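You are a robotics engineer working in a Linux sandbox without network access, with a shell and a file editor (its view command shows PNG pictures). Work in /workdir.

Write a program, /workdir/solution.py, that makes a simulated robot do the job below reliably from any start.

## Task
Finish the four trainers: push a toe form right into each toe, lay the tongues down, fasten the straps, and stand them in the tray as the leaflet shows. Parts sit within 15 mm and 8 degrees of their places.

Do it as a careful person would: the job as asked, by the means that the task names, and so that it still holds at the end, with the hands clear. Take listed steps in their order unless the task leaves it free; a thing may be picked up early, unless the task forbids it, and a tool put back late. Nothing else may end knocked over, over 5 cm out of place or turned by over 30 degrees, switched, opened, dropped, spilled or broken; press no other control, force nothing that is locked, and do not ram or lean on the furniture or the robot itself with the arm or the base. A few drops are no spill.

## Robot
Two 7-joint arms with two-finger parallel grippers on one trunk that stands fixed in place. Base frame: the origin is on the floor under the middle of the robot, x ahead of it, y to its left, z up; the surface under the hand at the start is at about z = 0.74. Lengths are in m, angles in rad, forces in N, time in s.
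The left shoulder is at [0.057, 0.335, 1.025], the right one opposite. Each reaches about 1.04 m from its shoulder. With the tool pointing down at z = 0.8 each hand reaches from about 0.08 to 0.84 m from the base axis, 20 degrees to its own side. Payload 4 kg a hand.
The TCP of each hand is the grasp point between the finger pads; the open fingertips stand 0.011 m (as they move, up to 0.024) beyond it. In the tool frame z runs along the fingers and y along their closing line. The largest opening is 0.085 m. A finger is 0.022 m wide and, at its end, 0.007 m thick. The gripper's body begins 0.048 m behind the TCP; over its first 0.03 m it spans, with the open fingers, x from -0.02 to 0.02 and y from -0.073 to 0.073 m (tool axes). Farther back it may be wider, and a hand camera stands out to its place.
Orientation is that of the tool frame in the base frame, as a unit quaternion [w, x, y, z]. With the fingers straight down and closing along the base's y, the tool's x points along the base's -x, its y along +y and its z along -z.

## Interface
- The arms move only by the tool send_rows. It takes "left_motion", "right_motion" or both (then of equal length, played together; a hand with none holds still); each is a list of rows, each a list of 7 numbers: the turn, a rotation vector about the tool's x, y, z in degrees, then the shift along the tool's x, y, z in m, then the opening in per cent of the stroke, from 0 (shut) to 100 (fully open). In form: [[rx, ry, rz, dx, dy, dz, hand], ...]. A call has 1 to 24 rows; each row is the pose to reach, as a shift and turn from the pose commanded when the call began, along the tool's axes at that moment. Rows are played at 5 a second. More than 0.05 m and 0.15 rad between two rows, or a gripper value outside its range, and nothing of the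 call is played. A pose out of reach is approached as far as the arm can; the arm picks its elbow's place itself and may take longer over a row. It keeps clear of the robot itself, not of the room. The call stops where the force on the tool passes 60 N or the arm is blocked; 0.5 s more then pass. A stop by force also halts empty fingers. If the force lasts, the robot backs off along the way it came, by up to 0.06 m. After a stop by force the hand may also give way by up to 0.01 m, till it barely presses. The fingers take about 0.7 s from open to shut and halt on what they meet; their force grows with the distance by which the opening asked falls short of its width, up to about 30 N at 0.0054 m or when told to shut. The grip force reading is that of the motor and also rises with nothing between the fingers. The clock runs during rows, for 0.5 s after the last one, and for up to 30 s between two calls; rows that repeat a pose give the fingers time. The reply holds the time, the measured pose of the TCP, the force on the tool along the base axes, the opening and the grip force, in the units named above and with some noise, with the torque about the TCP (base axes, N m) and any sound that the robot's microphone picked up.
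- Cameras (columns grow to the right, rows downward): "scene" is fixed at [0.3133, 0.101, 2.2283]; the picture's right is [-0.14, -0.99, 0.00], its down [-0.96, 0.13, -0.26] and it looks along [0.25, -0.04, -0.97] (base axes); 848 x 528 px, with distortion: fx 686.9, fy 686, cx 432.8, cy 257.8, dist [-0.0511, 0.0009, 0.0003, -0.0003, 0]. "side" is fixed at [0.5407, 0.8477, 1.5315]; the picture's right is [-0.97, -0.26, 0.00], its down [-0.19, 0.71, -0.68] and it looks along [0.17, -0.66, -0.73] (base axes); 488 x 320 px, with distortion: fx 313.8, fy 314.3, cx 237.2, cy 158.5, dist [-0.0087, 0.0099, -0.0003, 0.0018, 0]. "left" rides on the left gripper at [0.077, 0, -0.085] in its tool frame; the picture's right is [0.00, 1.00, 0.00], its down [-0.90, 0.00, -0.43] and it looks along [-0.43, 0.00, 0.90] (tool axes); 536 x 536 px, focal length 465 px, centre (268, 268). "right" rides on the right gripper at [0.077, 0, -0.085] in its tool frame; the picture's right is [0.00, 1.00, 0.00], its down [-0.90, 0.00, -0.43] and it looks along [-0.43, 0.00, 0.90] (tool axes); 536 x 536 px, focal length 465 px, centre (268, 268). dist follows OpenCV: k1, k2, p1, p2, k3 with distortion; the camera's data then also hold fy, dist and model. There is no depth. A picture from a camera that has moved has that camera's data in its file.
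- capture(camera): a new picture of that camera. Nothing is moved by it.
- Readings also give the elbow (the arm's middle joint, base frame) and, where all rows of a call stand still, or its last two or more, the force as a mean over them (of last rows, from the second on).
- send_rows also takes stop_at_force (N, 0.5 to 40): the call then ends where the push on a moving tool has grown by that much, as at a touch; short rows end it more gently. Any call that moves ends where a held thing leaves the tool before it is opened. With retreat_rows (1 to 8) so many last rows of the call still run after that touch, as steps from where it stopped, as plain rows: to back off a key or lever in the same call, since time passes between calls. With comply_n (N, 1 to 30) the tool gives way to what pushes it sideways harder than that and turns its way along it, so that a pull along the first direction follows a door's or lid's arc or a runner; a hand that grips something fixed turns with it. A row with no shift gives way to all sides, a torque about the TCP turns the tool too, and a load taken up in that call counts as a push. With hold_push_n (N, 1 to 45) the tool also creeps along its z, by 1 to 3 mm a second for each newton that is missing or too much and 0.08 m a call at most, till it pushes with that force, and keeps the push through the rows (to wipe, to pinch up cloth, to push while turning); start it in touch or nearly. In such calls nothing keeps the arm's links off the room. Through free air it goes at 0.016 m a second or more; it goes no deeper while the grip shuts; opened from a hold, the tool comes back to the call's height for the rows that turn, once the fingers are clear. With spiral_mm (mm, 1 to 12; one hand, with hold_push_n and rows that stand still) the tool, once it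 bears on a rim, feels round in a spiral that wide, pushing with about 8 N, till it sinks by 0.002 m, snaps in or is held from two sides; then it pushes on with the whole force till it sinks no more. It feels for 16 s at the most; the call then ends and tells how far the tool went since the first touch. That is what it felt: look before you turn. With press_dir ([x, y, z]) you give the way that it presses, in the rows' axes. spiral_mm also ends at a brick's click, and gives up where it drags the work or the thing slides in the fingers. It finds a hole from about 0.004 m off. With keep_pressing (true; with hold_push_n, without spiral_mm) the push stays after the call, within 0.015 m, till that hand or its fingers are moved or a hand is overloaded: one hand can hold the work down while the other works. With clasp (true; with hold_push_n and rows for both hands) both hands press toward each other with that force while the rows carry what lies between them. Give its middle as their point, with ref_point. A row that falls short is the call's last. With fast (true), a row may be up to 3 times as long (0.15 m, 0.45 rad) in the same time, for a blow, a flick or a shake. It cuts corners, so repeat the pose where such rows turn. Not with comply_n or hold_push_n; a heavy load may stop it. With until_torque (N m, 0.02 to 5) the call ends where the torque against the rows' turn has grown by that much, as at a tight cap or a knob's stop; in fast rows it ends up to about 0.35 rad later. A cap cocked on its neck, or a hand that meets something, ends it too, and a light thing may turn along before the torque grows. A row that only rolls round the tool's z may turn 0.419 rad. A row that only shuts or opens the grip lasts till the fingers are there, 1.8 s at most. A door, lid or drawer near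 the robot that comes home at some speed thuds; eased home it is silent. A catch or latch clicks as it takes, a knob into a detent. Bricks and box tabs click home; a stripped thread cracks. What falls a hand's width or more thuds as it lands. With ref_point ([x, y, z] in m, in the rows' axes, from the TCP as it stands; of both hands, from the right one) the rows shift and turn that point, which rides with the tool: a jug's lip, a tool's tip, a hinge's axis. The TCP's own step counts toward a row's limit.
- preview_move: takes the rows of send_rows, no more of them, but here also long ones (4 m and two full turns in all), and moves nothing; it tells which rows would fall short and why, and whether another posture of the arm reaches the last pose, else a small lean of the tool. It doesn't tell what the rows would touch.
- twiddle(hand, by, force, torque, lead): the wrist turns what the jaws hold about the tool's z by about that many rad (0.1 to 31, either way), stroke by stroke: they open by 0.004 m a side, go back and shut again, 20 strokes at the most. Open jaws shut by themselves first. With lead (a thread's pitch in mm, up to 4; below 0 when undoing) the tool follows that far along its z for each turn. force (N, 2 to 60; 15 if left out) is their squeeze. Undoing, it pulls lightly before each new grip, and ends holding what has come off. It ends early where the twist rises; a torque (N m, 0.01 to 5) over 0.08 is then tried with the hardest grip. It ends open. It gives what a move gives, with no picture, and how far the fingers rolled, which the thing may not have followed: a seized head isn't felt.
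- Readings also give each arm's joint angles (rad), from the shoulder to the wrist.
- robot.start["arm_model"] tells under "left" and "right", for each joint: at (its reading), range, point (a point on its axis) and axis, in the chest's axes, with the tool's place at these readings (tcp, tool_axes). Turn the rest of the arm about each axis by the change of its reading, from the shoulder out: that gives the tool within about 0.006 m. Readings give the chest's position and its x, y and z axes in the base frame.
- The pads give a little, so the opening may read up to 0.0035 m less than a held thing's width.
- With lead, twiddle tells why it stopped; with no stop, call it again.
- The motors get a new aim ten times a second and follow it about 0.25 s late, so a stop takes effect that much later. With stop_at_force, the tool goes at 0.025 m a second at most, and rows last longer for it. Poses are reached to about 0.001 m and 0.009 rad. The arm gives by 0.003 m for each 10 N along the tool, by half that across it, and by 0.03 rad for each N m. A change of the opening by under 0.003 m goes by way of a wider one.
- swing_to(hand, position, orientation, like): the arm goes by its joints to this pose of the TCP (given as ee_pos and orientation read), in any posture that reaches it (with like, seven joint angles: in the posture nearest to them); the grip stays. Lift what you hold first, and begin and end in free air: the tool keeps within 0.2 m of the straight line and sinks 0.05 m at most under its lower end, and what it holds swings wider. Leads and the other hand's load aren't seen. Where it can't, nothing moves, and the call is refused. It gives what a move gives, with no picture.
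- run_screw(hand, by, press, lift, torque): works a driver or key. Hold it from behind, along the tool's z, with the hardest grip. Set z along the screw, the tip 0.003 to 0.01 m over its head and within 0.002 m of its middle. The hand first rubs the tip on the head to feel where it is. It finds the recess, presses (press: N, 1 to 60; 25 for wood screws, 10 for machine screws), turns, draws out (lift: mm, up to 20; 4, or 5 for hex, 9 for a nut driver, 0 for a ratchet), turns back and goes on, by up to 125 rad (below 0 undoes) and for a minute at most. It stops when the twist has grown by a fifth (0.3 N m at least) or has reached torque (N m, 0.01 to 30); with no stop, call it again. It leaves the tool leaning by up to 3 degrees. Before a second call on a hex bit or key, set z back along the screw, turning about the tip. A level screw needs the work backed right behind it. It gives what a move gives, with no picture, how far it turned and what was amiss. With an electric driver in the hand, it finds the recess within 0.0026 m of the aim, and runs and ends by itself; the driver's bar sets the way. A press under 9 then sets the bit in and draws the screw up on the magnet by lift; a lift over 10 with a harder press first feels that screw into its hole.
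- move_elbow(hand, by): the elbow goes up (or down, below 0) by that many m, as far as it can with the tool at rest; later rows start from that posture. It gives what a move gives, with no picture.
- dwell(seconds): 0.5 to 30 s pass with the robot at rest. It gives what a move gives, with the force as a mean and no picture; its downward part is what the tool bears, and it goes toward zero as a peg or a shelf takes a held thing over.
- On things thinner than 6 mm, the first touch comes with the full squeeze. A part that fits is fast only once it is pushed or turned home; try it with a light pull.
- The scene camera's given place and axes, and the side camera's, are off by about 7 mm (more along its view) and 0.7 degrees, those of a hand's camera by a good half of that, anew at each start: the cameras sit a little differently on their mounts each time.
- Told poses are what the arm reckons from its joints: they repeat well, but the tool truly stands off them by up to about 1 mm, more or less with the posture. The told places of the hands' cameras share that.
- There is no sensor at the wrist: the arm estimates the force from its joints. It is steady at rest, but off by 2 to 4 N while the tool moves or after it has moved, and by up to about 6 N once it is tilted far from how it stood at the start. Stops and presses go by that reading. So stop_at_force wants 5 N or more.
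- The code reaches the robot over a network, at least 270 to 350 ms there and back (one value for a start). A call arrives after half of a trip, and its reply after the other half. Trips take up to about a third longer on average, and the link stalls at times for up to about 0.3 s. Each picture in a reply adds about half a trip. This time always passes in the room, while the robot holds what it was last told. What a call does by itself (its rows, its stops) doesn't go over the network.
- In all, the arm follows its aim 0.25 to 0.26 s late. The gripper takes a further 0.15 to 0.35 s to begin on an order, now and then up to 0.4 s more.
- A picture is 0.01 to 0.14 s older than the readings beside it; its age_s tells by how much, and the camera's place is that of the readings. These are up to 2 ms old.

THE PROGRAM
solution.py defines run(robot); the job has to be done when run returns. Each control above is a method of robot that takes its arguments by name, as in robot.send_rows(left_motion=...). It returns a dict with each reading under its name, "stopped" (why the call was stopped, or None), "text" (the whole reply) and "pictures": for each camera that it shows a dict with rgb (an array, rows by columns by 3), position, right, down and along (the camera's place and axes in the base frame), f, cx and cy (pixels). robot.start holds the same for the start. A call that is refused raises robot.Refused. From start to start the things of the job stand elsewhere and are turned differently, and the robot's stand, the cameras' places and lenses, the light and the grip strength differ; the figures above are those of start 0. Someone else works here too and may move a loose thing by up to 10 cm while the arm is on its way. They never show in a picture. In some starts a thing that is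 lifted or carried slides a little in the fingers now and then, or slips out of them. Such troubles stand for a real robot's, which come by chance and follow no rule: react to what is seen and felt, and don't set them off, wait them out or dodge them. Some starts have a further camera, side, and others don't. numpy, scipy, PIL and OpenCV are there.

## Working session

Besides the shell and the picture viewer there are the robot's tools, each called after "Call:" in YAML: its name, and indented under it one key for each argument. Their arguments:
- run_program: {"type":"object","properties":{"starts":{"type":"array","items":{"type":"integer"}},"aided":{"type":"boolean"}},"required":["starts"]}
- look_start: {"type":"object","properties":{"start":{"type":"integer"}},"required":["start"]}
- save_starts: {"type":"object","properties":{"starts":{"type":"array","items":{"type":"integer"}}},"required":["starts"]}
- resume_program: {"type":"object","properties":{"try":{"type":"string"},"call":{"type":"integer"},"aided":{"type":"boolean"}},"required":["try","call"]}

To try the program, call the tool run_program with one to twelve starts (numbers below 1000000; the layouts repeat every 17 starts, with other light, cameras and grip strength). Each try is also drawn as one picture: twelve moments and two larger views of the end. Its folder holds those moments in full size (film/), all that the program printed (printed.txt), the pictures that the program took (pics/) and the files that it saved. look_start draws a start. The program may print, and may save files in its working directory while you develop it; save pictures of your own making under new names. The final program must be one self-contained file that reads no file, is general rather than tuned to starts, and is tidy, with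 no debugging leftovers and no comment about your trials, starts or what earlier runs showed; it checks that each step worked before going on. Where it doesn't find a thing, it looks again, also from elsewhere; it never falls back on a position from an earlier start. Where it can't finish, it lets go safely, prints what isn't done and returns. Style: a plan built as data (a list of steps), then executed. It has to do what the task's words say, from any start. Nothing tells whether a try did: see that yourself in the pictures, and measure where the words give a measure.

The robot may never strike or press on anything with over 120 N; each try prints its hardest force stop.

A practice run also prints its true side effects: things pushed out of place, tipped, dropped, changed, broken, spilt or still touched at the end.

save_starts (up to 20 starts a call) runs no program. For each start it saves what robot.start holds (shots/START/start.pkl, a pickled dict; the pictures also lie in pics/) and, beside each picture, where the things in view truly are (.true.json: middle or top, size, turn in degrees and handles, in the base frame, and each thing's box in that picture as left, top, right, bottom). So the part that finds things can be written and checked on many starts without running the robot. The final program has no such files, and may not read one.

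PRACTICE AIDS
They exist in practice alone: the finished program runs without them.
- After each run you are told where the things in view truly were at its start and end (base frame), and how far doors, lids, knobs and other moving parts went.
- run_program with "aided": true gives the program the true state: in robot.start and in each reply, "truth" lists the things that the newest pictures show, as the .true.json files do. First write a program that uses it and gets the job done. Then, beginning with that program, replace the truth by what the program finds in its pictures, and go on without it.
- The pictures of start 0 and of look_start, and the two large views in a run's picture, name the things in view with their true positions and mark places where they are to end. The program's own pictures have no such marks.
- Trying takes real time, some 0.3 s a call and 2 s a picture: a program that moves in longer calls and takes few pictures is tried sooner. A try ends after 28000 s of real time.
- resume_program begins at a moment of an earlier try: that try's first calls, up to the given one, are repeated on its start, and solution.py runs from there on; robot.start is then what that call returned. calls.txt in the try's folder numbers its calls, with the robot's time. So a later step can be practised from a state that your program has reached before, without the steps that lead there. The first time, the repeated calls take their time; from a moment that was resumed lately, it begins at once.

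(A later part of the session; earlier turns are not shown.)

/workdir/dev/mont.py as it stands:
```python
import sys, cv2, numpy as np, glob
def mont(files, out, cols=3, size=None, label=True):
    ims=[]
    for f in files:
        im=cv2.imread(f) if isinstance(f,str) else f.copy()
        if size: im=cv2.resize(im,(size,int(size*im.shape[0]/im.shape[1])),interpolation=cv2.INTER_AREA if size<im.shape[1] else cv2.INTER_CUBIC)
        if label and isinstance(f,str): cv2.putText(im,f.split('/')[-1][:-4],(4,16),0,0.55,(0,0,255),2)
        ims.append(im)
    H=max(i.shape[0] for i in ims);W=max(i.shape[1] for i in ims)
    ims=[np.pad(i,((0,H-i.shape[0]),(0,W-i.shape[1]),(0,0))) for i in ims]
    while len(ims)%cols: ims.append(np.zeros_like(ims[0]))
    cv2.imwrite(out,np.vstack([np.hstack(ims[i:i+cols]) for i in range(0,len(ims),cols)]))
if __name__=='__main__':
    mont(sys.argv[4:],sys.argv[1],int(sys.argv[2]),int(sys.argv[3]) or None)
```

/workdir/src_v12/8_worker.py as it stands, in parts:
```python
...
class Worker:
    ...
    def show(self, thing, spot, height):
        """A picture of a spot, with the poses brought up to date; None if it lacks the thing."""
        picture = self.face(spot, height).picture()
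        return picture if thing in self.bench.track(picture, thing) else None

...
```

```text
truly, at the start (base frame, m): pair tray middle [0.641, 0.069, 0.752], turned -90.0 degrees; blue left trainer middle [0.656, 0.365, 0.793], turned -93.0 degrees; toe form middle [0.895, 0.553, 0.76], turned 80.0 degrees; blue right trainer middle [0.644, 0.607, 0.793], turned -24.0 degrees; toe form middle [0.844, 0.324, 0.76], turned 177.0 degrees; green left trainer middle [0.653, -0.353, 0.793], turned -104.0 degrees; toe form middle [0.848, -0.148, 0.76], turned 4.0 degrees; green right trainer middle [0.65, -0.212, 0.793], turned -86.0 degrees; toe form middle [0.84, -0.378, 0.76], turned -3.0 degrees; green right strap end middle [0.648, -0.135, 0.88], turned to 68.8 degrees (shut 0.0, open 70.0); green right strap middle [0.649, -0.153, 0.824], turned to 86.0 degrees (shut 0.0, open 88.0); green right inner collar middle [0.613, -0.187, 0.812], turned to -0.0 degrees (shut 0.0, open 28.0); green right tongue middle [0.674, -0.212, 0.845], turned to 60.0 degrees (shut 0.0, open 75.0); green right outer collar middle [0.617, -0.244, 0.812], turned to -0.0 degrees (shut 0.0, open 28.0); blue left strap end middle [0.655, 0.287, 0.88], turned to 68.8 degrees (shut 0.0, open 70.0); blue left inner collar middle [0.62, 0.339, 0.812], turned to -0.0 degrees (shut 0.0, open 28.0)
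truly, at the end (base frame, m): pair tray middle [0.641, 0.069, 0.752], turned -90.0 degrees; blue left trainer middle [0.64, 0.226, 0.798], turned -90.0 degrees; toe form middle [0.69, 0.123, 0.788], turned -92.0 degrees; blue right trainer middle [0.639, 0.122, 0.798], turned -90.0 degrees; toe form middle [0.691, 0.226, 0.788], turned -90.0 degrees; green left trainer middle [0.641, 0.018, 0.798], turned -90.0 degrees; toe form middle [0.692, 0.016, 0.788], turned -88.0 degrees; green right trainer middle [0.64, -0.084, 0.798], turned -90.0 degrees; toe form middle [0.69, -0.082, 0.788], turned -92.0 degrees; blue left outer collar middle [0.606, 0.255, 0.817], turned to -0.0 degrees (shut 0.0, open 28.0); blue left tongue middle [0.636, 0.227, 0.825], turned to -0.0 degrees (shut 0.0, open 75.0); blue left inner collar middle [0.606, 0.198, 0.817], turned to -0.0 degrees (shut 0.0, open 28.0); blue left strap end middle [0.644, 0.258, 0.816], turned to -0.0 degrees (shut 0.0, open 70.0); blue left strap middle [0.643, 0.209, 0.83], turned to -0.0 degrees (shut 0.0, open 88.0); blue right inner collar middle [0.604, 0.15, 0.817], turned to -0.0 degrees (shut 0.0, open 28.0); blue right strap middle [0.641, 0.139, 0.83], turned to -0.0 degrees (shut 0.0, open 88.0)
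truly, parts that move: green right strap end turns from 0 (shut) to 70 (open) degrees: 68.8 at the start, -0 to 69.2 on the way, -0 at the end; green right strap turns from 0 (shut) to 88 (open) degrees: 86 at the start, -0 to 86.6 on the way, -0 at the end; green right inner collar turns from 0 (shut) to 28 (open) degrees: -0 at the start, -0 to 13.1 on the way, -0 at the end; green right tongue turns from 0 (shut) to 75 (open) degrees: 60 at the start, -0 to 60.8 on the way, -0 at the end; green right outer collar turns from 0 (shut) to 28 (open) degrees: -0 at the start, -0 to 10.9 on the way, -0 at the end; blue left strap end turns from 0 (shut) to 70 (open) degrees: 68.8 at the start, -0 to 69.7 on the way, -0 at the end; blue left inner collar turns from 0 (shut) to 28 (open) degrees: -0 at the start, -0 to 10.6 on the way, -0 at the end; blue left strap turns from 0 (shut) to 88 (open) degrees: 86 at the start, -0 to 87.1 on the way, -0 at the end

start 163: the program ran to its end; ended at 1576 s after 670 calls; force stops 0; side effects: fin mint r form on the floor; picture: runs/040_start163/film.png
truly, at the start (base frame, m): pair tray middle [0.713, 0.081, 0.752], turned -89.0 degrees; blue left trainer middle [0.696, 0.371, 0.793], turned -92.0 degrees; toe form middle [0.93, 0.508, 0.76], turned 112.0 degrees; blue right trainer middle [0.694, 0.565, 0.793], turned -4.0 degrees; toe form middle [0.895, 0.356, 0.76], turned -178.0 degrees; green left trainer middle [0.697, -0.374, 0.793], turned -80.0 degrees; toe form middle [0.893, -0.19, 0.76], turned 3.0 degrees; green right trainer middle [0.701, -0.232, 0.793], turned -93.0 degrees; toe form middle [0.952, -0.3, 0.76], turned 88.0 degrees; green right strap end middle [0.708, -0.155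, 0.88], turned to 68.8 degrees (shut 0.0, open 70.0); blue left strap end middle [0.696, 0.294, 0.88], turned to 68.8 degrees (shut 0.0, open 70.0); green right inner collar middle [0.667, -0.203, 0.812], turned to -0.0 degrees (shut 0.0, open 28.0); green right outer collar middle [0.665, -0.26, 0.812], turned to -0.0 degrees (shut 0.0, open 28.0); green right tongue middle [0.725, -0.234, 0.845], turned to 60.0 degrees (shut 0.0, open 75.0); blue left inner collar middle [0.66, 0.345, 0.812], turned to -0.0 degrees (shut 0.0, open 28.0); green right strap middle [0.706, -0.173, 0.824], turned to 86.0 degrees (shut 0.0, open 88.0)
truly, at the end (base frame, m): pair tray middle [0.713, 0.081, 0.752], turned -89.0 degrees; blue left trainer middle [0.695, 0.37, 0.793], turned -93.0 degrees; toe form middle [0.762, 0.136, 0.788], turned -91.0 degrees; blue right trainer middle [0.712, 0.135, 0.798], turned -89.0 degrees; toe form middle [0.764, -0.074, 0.788], turned -91.0 degrees; green left trainer middle [0.713, 0.026, 0.798], turned -89.0 degrees; toe form middle [0.763, 0.026, 0.788], turned -87.0 degrees; green right trainer middle [0.713, -0.076, 0.798], turned -89.0 degrees; toe form middle [0.614, 0.139, 0.011], turned -96.0 degrees; blue left strap end middle [0.693, 0.293, 0.879], turned to 68.9 degrees (shut 0.0, open 70.0); blue left inner collar middle [0.659, 0.344, 0.812], turned to -0.0 degrees (shut 0.0, open 28.0); blue left outer collar middle [0.662, 0.401, 0.812], turned to -0.0 degrees (shut 0.0, open 28.0); blue left strap middle [0.694, 0.311, 0.824], turned to 86.1 degrees (shut 0.0, open 88.0); blue left tongue middle [0.719, 0.369, 0.845], turned to 60.0 degrees (shut 0.0, open 75.0); blue right inner collar middle [0.676, 0.162, 0.817], turned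 to -0.0 degrees (shut 0.0, open 28.0); blue right strap middle [0.714, 0.152, 0.83], turned to -0.0 degrees (shut 0.0, open 88.0)
truly, parts that move: green right strap end turns from 0 (shut) to 70 (open) degrees: 68.8 at the start, -0 to 69.9 on the way, -0 at the end; blue left strap end turns from 0 (shut) to 70 (open) degrees: 68.8 at the start, 68.8 to 68.9 on the way, 68.9 at the end; green right inner collar turns from 0 (shut) to 28 (open) degrees: -0 at the start, -0 to 12.1 on the way, -0 at the end; green right outer collar turns from 0 (shut) to 28 (open) degrees: -0 at the start, -0 to 10.9 on the way, -0 at the end; green right tongue turns from 0 (shut) to 75 (open) degrees: 60 at the start, -0 to 61.8 on the way, -0 at the end; blue left inner collar turns from 0 (shut) to 28 (open) degrees: -0 at the start, -0 to -0 on the way, -0 at the end; green right strap turns from 0 (shut) to 88 (open) degrees: 86 at the start, -0 to 87.4 on the way, -0 at the end; blue left strap turns from 0 (shut) to 88 (open) degrees: 86 at the start, 86 to 86.1 on the way, 86.1 at the end
toe form in the green left trainer: the right hand was stopped on its way
toe form in the blue left trainer: no toe form is left on the table
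not done: toe form in the blue left trainer, and what comes after it for that trainer

start 164: the program ran to its end; ended at 1490 s after 660 calls; force stops 0; side effects: none; picture: runs/040_start164/film.png
truly, at the start (base frame, m): pair tray middle [0.648, 0.071, 0.752], turned -90.0 degrees; blue left trainer middle [0.65, 0.363, 0.793], turned -88.0 degrees; toe form middle [0.874, 0.5, 0.76], turned 179.0 degrees; blue right trainer middle [0.639, 0.498, 0.793], turned -97.0 degrees; toe form middle [0.837, 0.295, 0.76], turned -168.0 degrees; green left trainer middle [0.636, -0.366, 0.793], turned -97.0 degrees; toe form middle [0.847, -0.214, 0.76], turned 13.0 degrees; green right trainer middle [0.646, -0.235, 0.793], turned -95.0 degrees; toe form middle [0.894, -0.39, 0.76], turned 179.0 degrees; green right strap end middle [0.655, -0.159, 0.88], turned to 68.8 degrees (shut 0.0, open 70.0); green right inner collar middle [0.613, -0.205, 0.812], turned to -0.0 degrees (shut 0.0, open 28.0); green right strap middle [0.653, -0.176, 0.824], turned to 86.0 degrees (shut 0.0, open 88.0); green right outer collar middle [0.609, -0.262, 0.812], turned to -0.0 degrees (shut 0.0, open 28.0); green right tongue middle [0.669, -0.238, 0.845], turned to 60.0 degrees (shut 0.0, open 75.0); green left outer collar middle [0.605, -0.332, 0.812], turned to -0.0 degrees (shut 0.0, open 28.0); blue left strap end middle [0.656, 0.286, 0.88], turned to 68.8 degrees (shut 0.0, open 70.0)
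truly, at the end (base frame, m): pair tray middle [0.648, 0.071, 0.752], turned -90.0 degrees; blue left trainer middle [0.649, 0.229, 0.798], turned -90.0 degrees; toe form middle [0.7, 0.227, 0.788], turned -90.0 degrees; blue right trainer middle [0.648, 0.126, 0.798], turned -90.0 degrees; toe form middle [0.696, 0.127, 0.788], turned -91.0 degrees; green left trainer middle [0.646, 0.02, 0.798], turned -91.0 degrees; toe form middle [0.697, 0.018, 0.788], turned -89.0 degrees; green right trainer middle [0.645, -0.083, 0.798], turned -91.0 degrees; toe form middle [0.696, -0.081, 0.788], turned -92.0 degrees; blue left outer collar middle [0.614, 0.258, 0.817], turned to -0.0 degrees (shut 0.0, open 28.0); blue left inner collar middle [0.614, 0.201, 0.817], turned to -0.0 degrees (shut 0.0, open 28.0); blue left tongue middle [0.644, 0.229, 0.825], turned to -0.0 degrees (shut 0.0, open 75.0); blue left strap end middle [0.652, 0.261, 0.816], turned to -0.0 degrees (shut 0.0, open 70.0); blue left strap middle [0.651, 0.211, 0.83], turned to -0.0 degrees (shut 0.0, open 88.0); blue right inner collar middle [0.613, 0.154, 0.817], turned to -0.0 degrees (shut 0.0, open 28.0); blue right strap middle [0.65, 0.143, 0.83], turned to -0.0 degrees (shut 0.0, open 88.0)
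truly, parts that move: green right strap end turns from 0 (shut) to 70 (open) degrees: 68.8 at the start, -0 to 69.5 on the way, -0 at the end; green right inner collar turns from 0 (shut) to 28 (open) degrees: -0 at the start, -0 to 13.2 on the way, -0 at the end; green right strap turns from 0 (shut) to 88 (open) degrees: 86 at the start, -0 to 86.8 on the way, -0 at the end; green right outer collar turns from 0 (shut) to 28 (open) degrees: -0 at the start, -0 to 10.8 on the way, -0 at the end; green right tongue turns from 0 (shut) to 75 (open) degrees: 60 at the start, -0 to 61.3 on the way, -0 at the end; green left outer collar turns from 0 (shut) to 28 (open) degrees: -0 at the start, -0 to 22.3 on the way, -0 at the end; blue left strap end turns from 0 (shut) to 70 (open) degrees: 68.8 at the start, -0 to 69.1 on the way, -0 at the end; blue left inner collar turns from 0 (shut) to 28 (open) degrees: -0 at the start, -0 to 10.8 on the way, -0 at the end
toe form in the green left trainer: the right hand was stopped on its way
blue right trainer in its bay: the left hand was stopped on its way

start 165: the program ran to its end; ended at 1421 s after 606 calls; force stops 0; side effects: none; picture: runs/040_start165/film.png
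truly, at the start (base frame, m): pair tray middle [0.648, 0.081, 0.752], turned -86.0 degrees; blue left trainer middle [0.633, 0.384, 0.793], turned -89.0 degrees; toe form middle [0.895, 0.481, 0.76], turned 95.0 degrees; blue right trainer middle [0.655, 0.543, 0.793], turned -81.0 degrees; toe form middle [0.843, 0.291, 0.76], turned 179.0 degrees; green left trainer middle [0.665, -0.417, 0.793], turned -62.0 degrees; toe form middle [0.877, -0.185, 0.76], turned -175.0 degrees; green right trainer middle [0.661, -0.245, 0.793], turned -91.0 degrees; toe form middle [0.851, -0.359, 0.76], turned 174.0 degrees; blue left strap end middle [0.638, 0.307, 0.88], turned to 68.8 degrees (shut 0.0, open 70.0); blue left inner collar middle [0.599, 0.356, 0.812], turned to -0.0 degrees (shut 0.0, open 28.0); blue left strap middle [0.637, 0.325, 0.824], turned to 86.0 degrees (shut 0.0, open 88.0); blue left tongue middle [0.656, 0.386, 0.845], turned to 60.0 degrees (shut 0.0, open 75.0); blue left outer collar middle [0.597, 0.413, 0.812], turned to -0.0 degrees (shut 0.0, open 28.0); blue right outer collar middle [0.625, 0.508, 0.812], turned to -0.0 degrees (shut 0.0, open 28.0); green right strap end middle [0.666, -0.168, 0.88], turned to 68.8 degrees (shut 0.0, open 70.0)
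truly, at the end (base frame, m): pair tray middle [0.648, 0.081, 0.752], turned -86.0 degrees; blue left trainer middle [0.635, 0.236, 0.798], turned -86.0 degrees; toe form middle [0.696, 0.138, 0.788], turned -86.0 degrees; blue right trainer middle [0.645, 0.134, 0.798], turned -86.0 degrees; toe form middle [0.686, 0.238, 0.788], turned -84.0 degrees; green left trainer middle [0.649, 0.028, 0.798], turned -86.0 degrees; toe form middle [0.708, -0.067, 0.788], turned -88.0 degrees; green right trainer middle [0.656, -0.075, 0.798], turned -86.0 degrees; toe form middle [0.699, 0.031, 0.788], turned -85.0 degrees; blue left outer collar middle [0.598, 0.262, 0.817], turned to -0.0 degrees (shut 0.0, open 28.0); blue left tongue middle [0.63, 0.236, 0.825], turned to -0.0 degrees (shut 0.0, open 75.0); blue left inner collar middle [0.603, 0.205, 0.817], turned to -0.0 degrees (shut 0.0, open 28.0); blue left strap end middle [0.636, 0.268, 0.816], turned to -0.0 degrees (shut 0.0, open 70.0); blue left strap middle [0.639, 0.219, 0.83], turned to -0.0 degrees (shut 0.0, open 88.0); blue right inner collar middle [0.608, 0.159, 0.817], turned to -0.0 degrees (shut 0.0, open 28.0); blue right strap middle [0.647, 0.151, 0.83], turned to -0.0 degrees (shut 0.0, open 88.0)
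truly, parts that move: blue left strap end turns from 0 (shut) to 70 (open) degrees: 68.8 at the start, -0 to 69.4 on the way, -0 at the end; blue left inner collar turns from 0 (shut) to 28 (open) degrees: -0 at the start, -0 to 12 on the way, -0 at the end; blue left strap turns from 0 (shut) to 88 (open) degrees: 86 at the start, -0 to 86.7 on the way, -0 at the end; blue left tongue turns from 0 (shut) to 75 (open) degrees: 60 at the start, -0 to 60.8 on the way, -0 at the end; blue left outer collar turns from 0 (shut) to 28 (open) degrees: -0 at the start, -0 to 10.3 on the way, -0 at the end; blue right outer collar turns from 0 (shut) to 28 (open) degrees: -0 at the start, -0 to 11.4 on the way, -0 at the end; green right strap end turns from 0 (shut) to 70 (open) degrees: 68.8 at the start, -0 to 69.4 on the way, -0 at the end; blue right tongue turns from 0 (shut) to 75 (open) degrees: 60 at the start, -0 to 62.4 on the way, -0 at the end
toe form in the green left trainer: the form is not where it was

start 166: the program ran to its end; ended at 1796 s after 744 calls; force stops 0; side effects: none; picture: runs/040_start166/film.png
truly, at the start (base frame, m): pair tray middle [0.725, 0.08, 0.752], turned -90.0 degrees; blue left trainer middle [0.712, 0.368, 0.793], turned -85.0 degrees; toe form middle [0.913, 0.514, 0.76], turned 111.0 degrees; blue right trainer middle [0.678, 0.518, 0.793], turned -84.0 degrees; toe form middle [0.885, 0.364, 0.76], turned 179.0 degrees; green left trainer middle [0.673, -0.335, 0.793], turned -90.0 degrees; toe form middle [0.978, -0.207, 0.76], turned 92.0 degrees; green right trainer middle [0.698, -0.217, 0.793], turned -92.0 degrees; toe form middle [0.879, -0.364, 0.76], turned 155.0 degrees; blue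 left strap end middle [0.721, 0.291, 0.88], turned to 68.8 degrees (shut 0.0, open 70.0); blue left inner collar middle [0.679, 0.338, 0.812], turned to -0.0 degrees (shut 0.0, open 28.0); blue left outer collar middle [0.675, 0.395, 0.812], turned to -0.0 degrees (shut 0.0, open 28.0); blue left strap middle [0.719, 0.309, 0.824], turned to 86.0 degrees (shut 0.0, open 88.0); green right strap end middle [0.704, -0.14, 0.88], turned to 68.8 degrees (shut 0.0, open 70.0); blue left tongue middle [0.735, 0.371, 0.845], turned to 60.0 degrees (shut 0.0, open 75.0); blue right outer collar middle [0.646, 0.486, 0.812], turned to -0.0 degrees (shut 0.0, open 28.0)
truly, at the end (base frame, m): pair tray middle [0.725, 0.08, 0.752], turned -90.0 degrees; blue left trainer middle [0.724, 0.237, 0.798], turned -90.0 degrees; toe form middle [0.778, 0.135, 0.788], turned -86.0 degrees; blue right trainer middle [0.725, 0.133, 0.798], turned -90.0 degrees; toe form middle [0.775, 0.235, 0.788], turned -88.0 degrees; green left trainer middle [0.725, 0.028, 0.798], turned -90.0 degrees; toe form middle [0.775, -0.073, 0.788], turned -91.0 degrees; green right trainer middle [0.725, -0.074, 0.798], turned -90.0 degrees; toe form middle [0.776, 0.028, 0.788], turned -89.0 degrees; blue left outer collar middle [0.689, 0.266, 0.817], turned to -0.0 degrees (shut 0.0, open 28.0); blue left inner collar middle [0.689, 0.209, 0.817], turned to -0.0 degrees (shut 0.0, open 28.0); blue left tongue middle [0.719, 0.237, 0.825], turned to -0.0 degrees (shut 0.0, open 75.0); blue left strap end middle [0.727, 0.269, 0.816], turned to -0.0 degrees (shut 0.0, open 70.0); blue left strap middle [0.727, 0.219, 0.83], turned to -0.0 degrees (shut 0.0, open 88.0); blue right inner collar middle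 [0.69, 0.161, 0.817], turned to -0.0 degrees (shut 0.0, open 28.0); blue right strap middle [0.728, 0.15, 0.83], turned to -0.0 degrees (shut 0.0, open 88.0)
truly, parts that move: blue left strap end turns from 0 (shut) to 70 (open) degrees: 68.8 at the start, -0 to 69.4 on the way, -0 at the end; blue left inner collar turns from 0 (shut) to 28 (open) degrees: -0 at the start, -0 to 11.6 on the way, -0 at the end; blue left outer collar turns from 0 (shut) to 28 (open) degrees: -0 at the start, -0 to 9.9 on the way, -0 at the end; blue left strap turns from 0 (shut) to 88 (open) degrees: 86 at the start, -0 to 86.8 on the way, -0 at the end; green right strap end turns from 0 (shut) to 70 (open) degrees: 68.8 at the start, -0 to 69.3 on the way, -0 at the end; blue left tongue turns from 0 (shut) to 75 (open) degrees: 60 at the start, -0 to 61.4 on the way, -0 at the end; blue right outer collar turns from 0 (shut) to 28 (open) degrees: -0 at the start, -0 to 11 on the way, -0 at the end; green left strap end turns from 0 (shut) to 70 (open) degrees: 68.8 at the start, -0 to 69.4 on the way, -0 at the end
toe form in the blue right trainer: the form is not where it was
toe form in the blue right trainer: the left hand has no proper hold

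start 167: the program ran to its end; ended at 1315 s after 558 calls; force stops 0; side effects: none; picture: runs/040_start167/film.png
truly, at the start (base frame, m): pair tray middle [0.65, 0.071, 0.752], turned -93.0 degrees; blue left trainer middle [0.66, 0.375, 0.793], turned -90.0 degrees; toe form middle [0.936, 0.512, 0.76], turned 48.0 degrees; blue right trainer middle [0.665, 0.537, 0.793], turned -80.0 degrees; toe form middle [0.831, 0.364, 0.76], turned -178.0 degrees; green left trainer middle [0.664, -0.379, 0.793], turned -60.0 degrees; toe form middle [0.846, -0.123, 0.76], turned -3.0 degrees; green right trainer middle [0.651, -0.21, 0.793], turned -92.0 degrees; toe form middle [0.849, -0.332, 0.76], turned -11.0 degrees; green right strap end middle [0.657, -0.133, 0.88], turned to 68.8 degrees (shut 0.0, open 70.0); green right inner collar middle [0.617, -0.181, 0.812], turned to -0.0 degrees (shut 0.0, open 28.0); green right outer collar middle [0.616, -0.238, 0.812], turned to -0.0 degrees (shut 0.0, open 28.0); green right tongue middle [0.675, -0.212, 0.845], turned to 60.0 degrees (shut 0.0, open 75.0); green right strap middle [0.656, -0.151, 0.824], turned to 86.0 degrees (shut 0.0, open 88.0); blue left strap end middle [0.663, 0.298, 0.88], turned to 68.8 degrees (shut 0.0, open 70.0); blue left inner collar middle [0.625, 0.347, 0.812], turned to -0.0 degrees (shut 0.0, open 28.0)
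truly, at the end (base frame, m): pair tray middle [0.65, 0.071, 0.752], turned -93.0 degrees; blue left trainer middle [0.656, 0.226, 0.798], turned -92.0 degrees; toe form middle [0.707, 0.223, 0.788], turned -91.0 degrees; blue right trainer middle [0.65, 0.124, 0.798], turned -92.0 degrees; toe form middle [0.701, 0.123, 0.788], turned -94.0 degrees; green left trainer middle [0.648, 0.018, 0.798], turned -93.0 degrees; toe form middle [0.696, -0.084, 0.788], turned -94.0 degrees; green right trainer middle [0.644, -0.084, 0.798], turned -93.0 degrees; blue left outer collar middle [0.623, 0.257, 0.817], turned to -0.0 degrees (shut 0.0, open 28.0); blue left inner collar middle [0.621, 0.2, 0.817], turned to -0.0 degrees (shut 0.0, open 28.0); blue left tongue middle [0.652, 0.227, 0.825], turned to -0.0 degrees (shut 0.0, open 75.0); blue left strap end middle [0.661, 0.258, 0.816], turned to -0.0 degrees (shut 0.0, open 70.0); blue left strap middle [0.658, 0.209, 0.83], turned to -0.0 degrees (shut 0.0, open 88.0); blue right inner collar middle [0.617, 0.153, 0.817], turned to -0.0 degrees (shut 0.0, open 28.0); blue right strap middle [0.654, 0.141, 0.83], turned to -0.0 degrees (shut 0.0, open 88.0); green right outer collar middle [0.608, -0.112, 0.817], turned to -0.0 degrees (shut 0.0, open 28.0)
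truly, parts that move: green right strap end turns from 0 (shut) to 70 (open) degrees: 68.8 at the start, -0 to 69.3 on the way, -0 at the end; green right inner collar turns from 0 (shut) to 28 (open) degrees: -0 at the start, -0 to 11.7 on the way, -0 at the end; green right outer collar turns from 0 (shut) to 28 (open) degrees: -0 at the start, -0 to 10.4 on the way, -0 at the end; green right tongue turns from 0 (shut) to 75 (open) degrees: 60 at the start, -0 to 61.9 on the way, -0 at the end; green right strap turns from 0 (shut) to 88 (open) degrees: 86 at the start, -0 to 86.6 on the way, -0 at the end; blue left strap end turns from 0 (shut) to 70 (open) degrees: 68.8 at the start, -0 to 69.3 on the way, -0 at the end; blue left inner collar turns from 0 (shut) to 28 (open) degrees: -0 at the start, -0 to 12.3 on the way, -0 at the end; blue left strap turns from 0 (shut) to 88 (open) degrees: 86 at the start, -0 to 86.6 on the way, -0 at the end

start 168: the program ran to its end; ended at 1577 s after 633 calls; force stops 0; side effects: none; picture: runs/040_start168/film.png
truly, at the start (base frame, m): pair tray middle [0.635, 0.075, 0.752], turned 87.0 degrees; blue left trainer middle [0.652, 0.367, 0.793], turned -84.0 degrees; toe form middle [0.965, 0.516, 0.76], turned 110.0 degrees; blue right trainer middle [0.641, 0.495, 0.793], turned -92.0 degrees; toe form middle [0.915, 0.379, 0.76], turned 84.0 degrees; green left trainer middle [0.638, -0.4, 0.793], turned -90.0 degrees; toe form middle [0.901, -0.209, 0.76], turned -125.0 degrees; green right trainer middle [0.652, -0.216, 0.793], turned -96.0 degrees; toe form middle [0.903, -0.379, 0.76], turned -138.0 degrees; green right strap end middle [0.662, -0.139, 0.88], turned to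 68.8 degrees (shut 0.0, open 70.0); green right inner collar middle [0.62, -0.185, 0.812], turned to -0.0 degrees (shut 0.0, open 28.0); green right outer collar middle [0.615, -0.241, 0.812], turned to -0.0 degrees (shut 0.0, open 28.0); green right tongue middle [0.675, -0.219, 0.845], turned to 60.0 degrees (shut 0.0, open 75.0); green right strap middle [0.66, -0.157, 0.824], turned to 86.0 degrees (shut 0.0, open 88.0); green left outer collar middle [0.603, -0.37, 0.812], turned to -0.0 degrees (shut 0.0, open 28.0); blue left strap end middle [0.663, 0.29, 0.88], turned to 68.8 degrees (shut 0.0, open 70.0)
truly, at the end (base frame, m): pair tray middle [0.635, 0.074, 0.752], turned 87.0 degrees; blue left trainer middle [0.666, 0.368, 0.793], turned -84.0 degrees; toe form middle [0.579, 0.023, 0.788], turned 89.0 degrees; blue right trainer middle [0.632, 0.022, 0.798], turned 87.0 degrees; toe form middle [0.883, 0.249, 0.752], turned -164.0 degrees; green left trainer middle [0.636, 0.129, 0.798], turned 87.0 degrees; toe form middle [0.717, 0.372, 0.783], turned -83.0 degrees; green right trainer middle [0.652, -0.216, 0.793], turned -96.0 degrees; toe form middle [0.584, 0.133, 0.788], turned 89.0 degrees; blue left inner collar middle [0.634, 0.337, 0.812], turned to -0.0 degrees (shut 0.0, open 28.0); green right outer collar middle [0.615, -0.241, 0.812], turned to -0.0 degrees (shut 0.0, open 28.0); blue left outer collar middle [0.628, 0.394, 0.812], turned to -0.0 degrees (shut 0.0, open 28.0); blue left tongue middle [0.661, 0.369, 0.82], turned to -0.0 degrees (shut 0.0, open 75.0); blue left strap middle [0.67, 0.352, 0.825], turned to -0.0 degrees (shut 0.0, open 88.0); green right tongue middle [0.675, -0.219, 0.845], turned to 60.0 degrees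 (shut 0.0, open 75.0); green right strap end middle [0.662, -0.139, 0.88], turned to 68.8 degrees (shut 0.0, open 70.0)
truly, parts that move: green right strap end turns from 0 (shut) to 70 (open) degrees: 68.8 at the start, 68.8 to 68.8 on the way, 68.8 at the end; green right inner collar turns from 0 (shut) to 28 (open) degrees: -0 at the start, -0 to -0 on the way, -0 at the end; green right outer collar turns from 0 (shut) to 28 (open) degrees: -0 at the start, -0 to -0 on the way, -0 at the end; green right tongue turns from 0 (shut) to 75 (open) degrees: 60 at the start, 60 to 60 on the way, 60 at the end; green right strap turns from 0 (shut) to 88 (open) degrees: 86 at the start, 86 to 86 on the way, 86 at the end; green left outer collar turns from 0 (shut) to 28 (open) degrees: -0 at the start, -0 to 9.8 on the way, -0 at the end; blue left strap end turns from 0 (shut) to 70 (open) degrees: 68.8 at the start, -0 to 69.4 on the way, -0 at the end; blue left inner collar turns from 0 (shut) to 28 (open) degrees: -0 at the start, -0 to 11.1 on the way, -0 at the end
 no way to get at a toe form
toe form in the blue left trainer: found no way to get at a toe form
toe form in the blue left trainer: found no way to get at a toe form
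toe form in the blue left trainer: found no way to get at a toe form
toe form in the blue left trainer: found no way to get at a toe form
toe form in the blue left trainer: found no way to get at a toe form
toe form in the blue left trainer: found no way to get at a toe form
toe form in the blue left trainer: found no way to get at a toe form
toe form in the blue left trainer: found no way to get at a toe form
toe form in the blue left trainer: found no way to get at a toe form
toe form in the blue left trainer: found no way to get at a toe form
toe form in the blue left trainer: found no way to get at a toe form
toe form in the blue left trainer: found no way to get at a toe form
toe form in the green right trainer: found no way to get at a toe form
toe form in the green right trainer: found no way to get at a toe form
toe form in the green right trainer: found no way to get at a toe form
toe form in the green right trainer: found no way to get at a toe form
toe form in the green right trainer: found no way to get at a toe form
toe form in the green right trainer: found no way to get at a toe form
toe form in the green right trainer: found no way to get at a toe form
toe form in the green right trainer: found no way to get at a toe form
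toe form in the green right trainer: found no way to get at a toe form
toe form in the green right trainer: found no way to get at a toe form
toe form in the green right trainer: found no way to get at a toe form
toe form in the green right trainer: found no way to get at a toe form
toe form in the green right trainer: found no way to get at a toe form
toe form in the green right trainer: found no way to get at a toe form
toe form in the green right trainer: found no way to get at a toe form
toe form in the green right trainer: found no way to get at a toe form
toe form in the green right trainer: found no way to get at a toe form
toe form in the green right trainer: found no way to get at a toe form
toe form in the green right trainer: found no way to get at a toe form
toe form in the green right trainer: found no way to get at a toe form
not done: toe form in the green right trainer, and what comes after it for that trainer
blue left trainer in its bay: found no way to the bay
not done: blue left trainer in its bay, and what comes after it for that trainer
```

View /workdir/runs/040_start163/film.png

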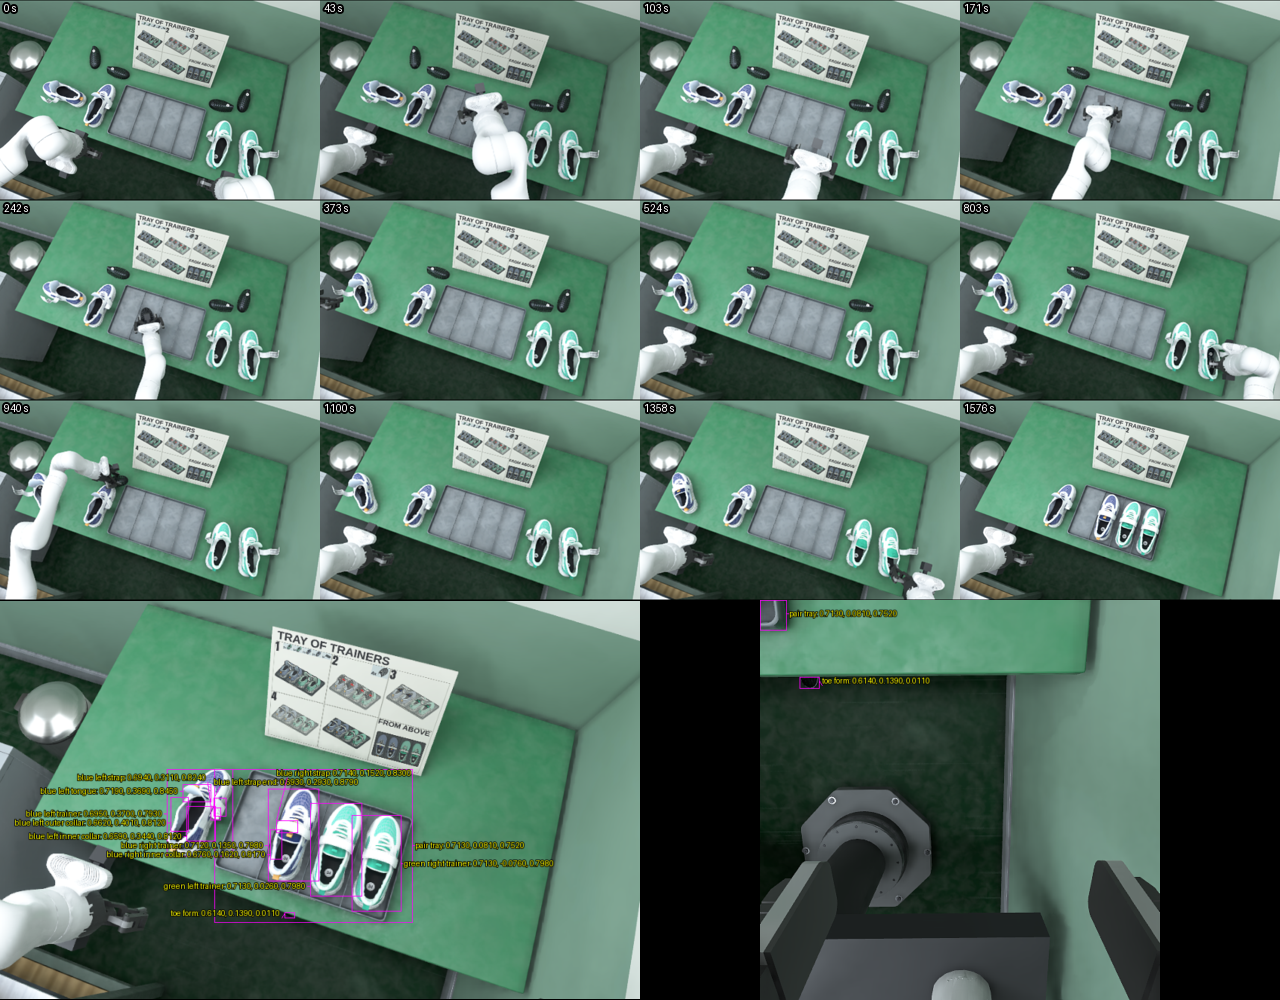

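```bash
cd /workdir
ls runs/040_start163/pics | grep png | wc -l; ls runs/040_start163/pics | grep png | head -70 | tr '\n' ' '; echo; uniq -c runs/040_start168/printed.txt; cat dev/show.py; cat dev/env.py
```

```text
167
000_left.png 000_right.png 000_scene.png 000_side.png 005_left.png 007_left.png 010_left.png 012_left.png 016_left.png 020_right.png 022_right.png 025_right.png 028_right.png 031_right.png 035_left.png 038_left.png 040_left.png 043_left.png 047_right.png 049_right.png 052_right.png 054_right.png 057_right.png 061_left.png 064_left.png 069_left.png 082_left.png 085_left.png 090_left.png 104_left.png 107_left.png 111_left.png 117_left.png 137_left.png 140_left.png 152_left.png 155_left.png 162_left.png 164_left.png 169_left.png 176_left.png 179_right.png 181_right.png 186_right.png 198_right.png 201_left.png 206_left.png 219_right.png 223_left.png 229_right.png 237_right.png 239_right.png 243_left.png 246_right.png 248_right.png 251_left.png 255_right.png 258_left.png 260_left.png 262_left.png 264_left.png 266_left.png 269_right.png 272_right.png 275_left.png 278_right.png 280_right.png 283_left.png 285_left.png 289_right.png 
      2 toe form in the blue right trainer: the left hand was stopped on its way
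     14 toe form in the blue left trainer: found no way to get at a toe form
     20 toe form in the green right trainer: found no way to get at a toe form
      1 not done: toe form in the green right trainer, and what comes after it for that trainer
      1 blue left trainer in its bay: found no way to the bay
      1 not done: blue left trainer in its bay, and what comes after it for that trainer
import sys; sys.path.insert(0,'/workdir/dev')
from env import *
# show.py cols size run:n,n,n run:n ...
ims=[]
for a in sys.argv[3:]:
    run,ns=a.split(':'); C=caps(run)
    for n in ns.split(','):
        im=cv2.imread(C[int(n)]['png']); cv2.putText(im,f'{run[4:]} #{n}',(5,20),0,0.7,(0,0,255),2); ims.append(cv2.resize(im,(int(sys.argv[2]),)*2,interpolation=cv2.INTER_AREA))
c=int(sys.argv[1]); ims+=[np.zeros_like(ims[0])]*(-len(ims)%c)
cv2.imwrite('/workdir/v/show.png',np.vstack([np.hstack(ims[i:i+c]) for i in range(0,len(ims),c)]))
"""loads the parts in src/ as one module namespace, for offline tests"""
import glob,sys,pickle,json,time
sys.path.insert(0,'/workdir/dev')
exec(compile(''.join(open(f).read() for f in sorted(glob.glob('/workdir/src/*.py'))),'solution','exec'))
from mont import mont
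np.set_printoptions(precision=3,suppress=True,linewidth=220)
def true_pose(t): return level(t['centre'][0],t['centre'][1],t['yaw']+90,t['foot_top_z'][0])
def overlay(P,rgb,things):
    im=rgb[:,:,::-1].copy()
    for t in things:
        if t is None: continue
        c=P.draw(t); c[c==1]=0
        e=(c!=np.roll(c,1,0))|(c!=np.roll(c,1,1)); im[e]=(0,0,255)
    return im
class FakeRobot:
    class Refused(Exception): pass
    def __init__(s,start): s.start=start
def layout(s):
    T={}
    for f in sorted(glob.glob(f'/workdir/shots/{s}/pics/*.true.json')):
        j=json.load(open(f)); j=j['things'] if isinstance(j,dict) and 'things' in j else j
        for t in j:
            if 'yaw' in t: T[(t['name'],round(t['centre'][0],2),round(t['centre'][1],2))]=t
    T=list(T.values())
    shoes=[Shoe(true_pose(t),t['name'].split()[0],1 if 'right' in t['name'] else -1) for t in T if t['name'].endswith('trainer')]
    forms=[Form(true_pose(t)) for t in T if t['name']=='toe form']
    tray=[Tray(true_pose(t)) for t in T if 'tray' in t['name']][0]
    R=FakeRobot(pickle.load(open(f'/workdir/shots/{s}/start.pkl','rb')))
    return R,shoes,forms,tray,Table(0.486 if tray.pose[0,3]<0.675 else 0.536,-0.482,0.782)
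def caps(run):
    """the captures of a run: dicts with rgb filled in, keyed by call number"""
    fs=sorted(glob.glob(f'/workdir/runs/{run}/cap_*.pkl'),key=lambda f:int(f.split('_')[-1][:-4]))
    ps=sorted((p for p in glob.glob(f'/workdir/runs/{run}/pics/*.png') if '/000_' not in p),key=lambda p:int(p.split('/')[-1].split('_')[0]))
    out={}
    for f,p in zip(fs,ps):
        d=pickle.load(open(f,'rb')); [v.pop(q,0) for k,v in d['things'] for q in ('filled','shortfall','skew','seat')]; d['png']=p; out[int(f.split('_')[-1][:-4])]=d
    assert len(fs)==len(ps),(len(fs),len(ps))
    return out
def rgb_of(d): return cv2.imread(d['png'])[:,:,::-1].copy()
def pic_of(d): return Picture(dict(d['shot'],rgb=rgb_of(d)),d['mount'],d['gap'])
def worker_at(run,n):
    d=caps(run)[n]; s=int(run.split('start')[1])%17
    R,shoes,forms,tray,table=layout(s); W=Worker(R); B=W.bench; B.table=table
    for k,v in d['things']:
        t=globals()[k](**v)
        if k=='Shoe': B.shoes.append(t)
        elif k=='Form': B.forms.append(t)
        elif k=='Tray': B.tray=t
        else: B.leaflet=t
    return W,B,d
def desc(t): return f'{t} ({t.pose[0,3]:.3f},{t.pose[1,3]:.3f},{t.pose[2,3]:.3f},{heading(t.pose):.0f})'
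```

```bash
cd /workdir && awk '$2>915 && $2<1040' runs/040_start163/calls.txt | awk '{printf "%s:%s:%s ", $1,$2,substr($4,1,4)}'; cat > dev/raw.py <<'E'
import sys,cv2,glob,numpy as np
# raw.py cols size run from to : montage of the pictures of an unaided run
c,s,run,a,b=int(sys.argv[1]),int(sys.argv[2]),sys.argv[3],int(sys.argv[4]),int(sys.argv[5])
ims=[]
for p in sorted(glob.glob(f'/workdir/runs/{run}/pics/*.png'),key=lambda p:int(p.split('/')[-1].split('_')[0])):
    n=int(p.split('/')[-1].split('_')[0])
    if a<=n<=b:
        im=cv2.imread(p); cv2.putText(im,p.split('/')[-1][:-4],(5,25),0,0.9,(0,0,255),2); ims.append(cv2.resize(im,(s,s),interpolation=cv2.INTER_AREA))
ims+=[np.zeros_like(ims[0])]*(-len(ims)%c)
cv2.imwrite('/workdir/v/show.png',np.vstack([np.hstack(ims[i:i+c]) for i in range(0,len(ims),c)])); print(len(ims))
E
```

```text
374:916.6:swin 375:918.8:send 376:921.8:swin 377:922.1:capt 378:928.2:send 379:932.6:swin 380:934.9:send 381:935.3:capt 382:938.8:send 383:940.5:send 384:944.0:send 385:945.2:send 386:946.7:send 387:948.4:send 388:950.4:send 389:952.3:send 390:955.1:swin 391:958.4:swin 392:958.8:capt 393:962.9:swin 394:964.6:send 395:967.7:swin 396:968.1:capt 397:971.9:swin 398:973.6:send 399:978.2:swin 400:980.1:send 401:980.5:capt 402:983.9:send 403:985.7:send 404:991.2:send 405:991.7:capt 406:993.4:send 407:997.0:send 408:998.7:send 409:1001.4:send 410:1003.2:send 411:1005.2:send 412:1007.1:send 413:1009.3:send 414:1011.0:send 415:1012.5:send 416:1015.1:send 417:1016.8:send 418:1018.9:send 419:1022.2:send 420:1023.9:send 421:1026.8:swin 422:1027.2:capt 423:1030.2:send 424:1033.9:swin 425:1035.3:send 426:1035.7:capt 427:1039.7:send 
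```

View /workdir/runs/040_start168/film.png

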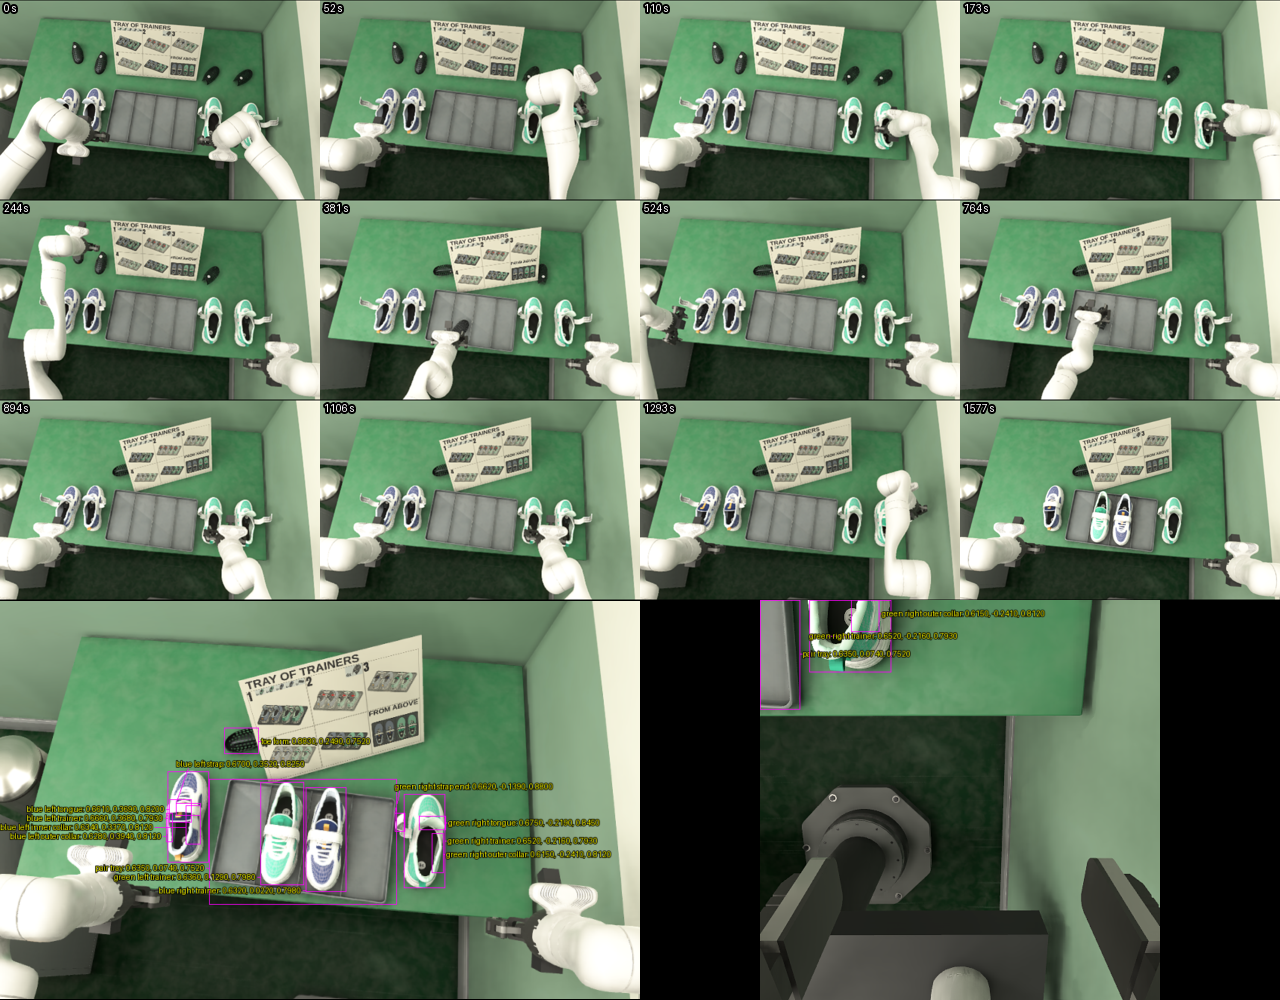

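```bash
cd /workdir && awk '$2>235 && $2<400' runs/040_start168/calls.txt | awk '{printf "%s:%s:%s ", $1,$2,substr($4,1,4)}'; echo; echo;  awk '$2>400 && $2<620' runs/040_start163/calls.txt | awk '{printf "%s:%s:%s ", $1,$2,substr($4,1,4)}'; python3 dev/raw.py 5 256 040_start168 85 150
```

```text
90:235.1:capt 91:241.9:send 92:244.2:swin 93:246.4:send 94:246.7:capt 95:250.0:send 96:251.7:send 97:255.8:send 98:257.8:send 99:259.6:send 100:262.2:send 101:263.9:send 102:269.7:swin 103:270.0:capt 104:275.0:swin 105:275.4:capt 106:280.8:swin 107:281.1:capt 108:286.7:send 109:289.2:swin 110:291.0:send 111:291.3:capt 112:294.6:send 113:296.3:send 114:302.0:send 115:303.5:send 116:304.5:send 117:305.9:send 118:307.6:send 119:309.4:send 120:311.4:send 121:313.1:send 122:319.5:swin 123:319.8:capt 124:326.3:swin 125:326.6:capt 126:335.6:swin 127:337.3:send 128:341.4:swin 129:343.2:send 130:343.5:capt 131:346.9:send 132:348.7:send 133:353.9:send 134:355.0:send 135:356.4:send 136:358.1:send 137:359.9:send 138:361.7:send 139:368.0:swin 140:371.5:swin 141:371.8:capt 142:378.7:swin 143:379.0:capt 144:381.5:send 145:385.8:swin 146:387.7:send 147:388.0:capt 148:391.3:send 149:392.9:send 150:395.8:send 151:397.3:send 152:399.3:send 

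153:401.0:send 154:405.9:send 155:407.2:send 156:408.8:send 157:410.4:send 158:412.3:send 159:414.1:send 160:415.8:send 161:419.7:swin 162:420.1:capt 163:423.9:swin 164:427.4:swin 165:427.7:capt 166:434.1:send 167:438.2:swin 168:440.3:send 169:440.6:capt 170:444.1:send 171:446.2:send 172:451.8:send 173:452.9:send 174:453.9:send 175:455.5:send 176:457.4:send 177:459.2:send 178:461.1:send 179:468.4:swin 180:471.9:swin 181:472.4:capt 182:476.8:swin 183:478.6:send 184:482.0:swin 185:482.4:capt 186:486.5:swin 187:488.2:send 188:492.7:swin 189:494.6:send 190:494.9:capt 191:498.3:send 192:500.1:send 193:506.0:send 194:507.6:send 195:509.5:send 196:511.5:send 197:515.2:swin 198:515.6:capt 199:519.0:swin 200:519.4:capt 201:523.5:swin 202:526.8:swin 203:527.3:capt 204:531.0:swin 205:534.3:swin 206:534.7:capt 207:538.3:swin 208:538.8:capt 209:542.4:swin 210:546.0:swin 211:546.4:capt 212:550.3:swin 213:554.0:swin 214:554.4:capt 215:558.7:swin 216:561.5:swin 217:561.9:capt 218:564.4:swin 219:564.8:capt 220:567.9:swin 221:568.4:capt 222:571.1:swin 223:571.5:capt 224:574.8:swin 225:575.2:capt 226:579.4:swin 227:583.0:swin 228:583.4:capt 229:586.0:swin 230:586.4:capt 231:589.3:swin 232:591.9:swin 233:592.4:capt 234:595.2:swin 235:597.1:swin 236:597.6:capt 237:600.0:swin 238:600.3:capt 239:603.4:swin 240:606.8:swin 241:607.1:capt 242:610.9:swin 243:611.2:capt 244:616.0:swin 245:618.8:swin 246:619.2:capt 15
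```

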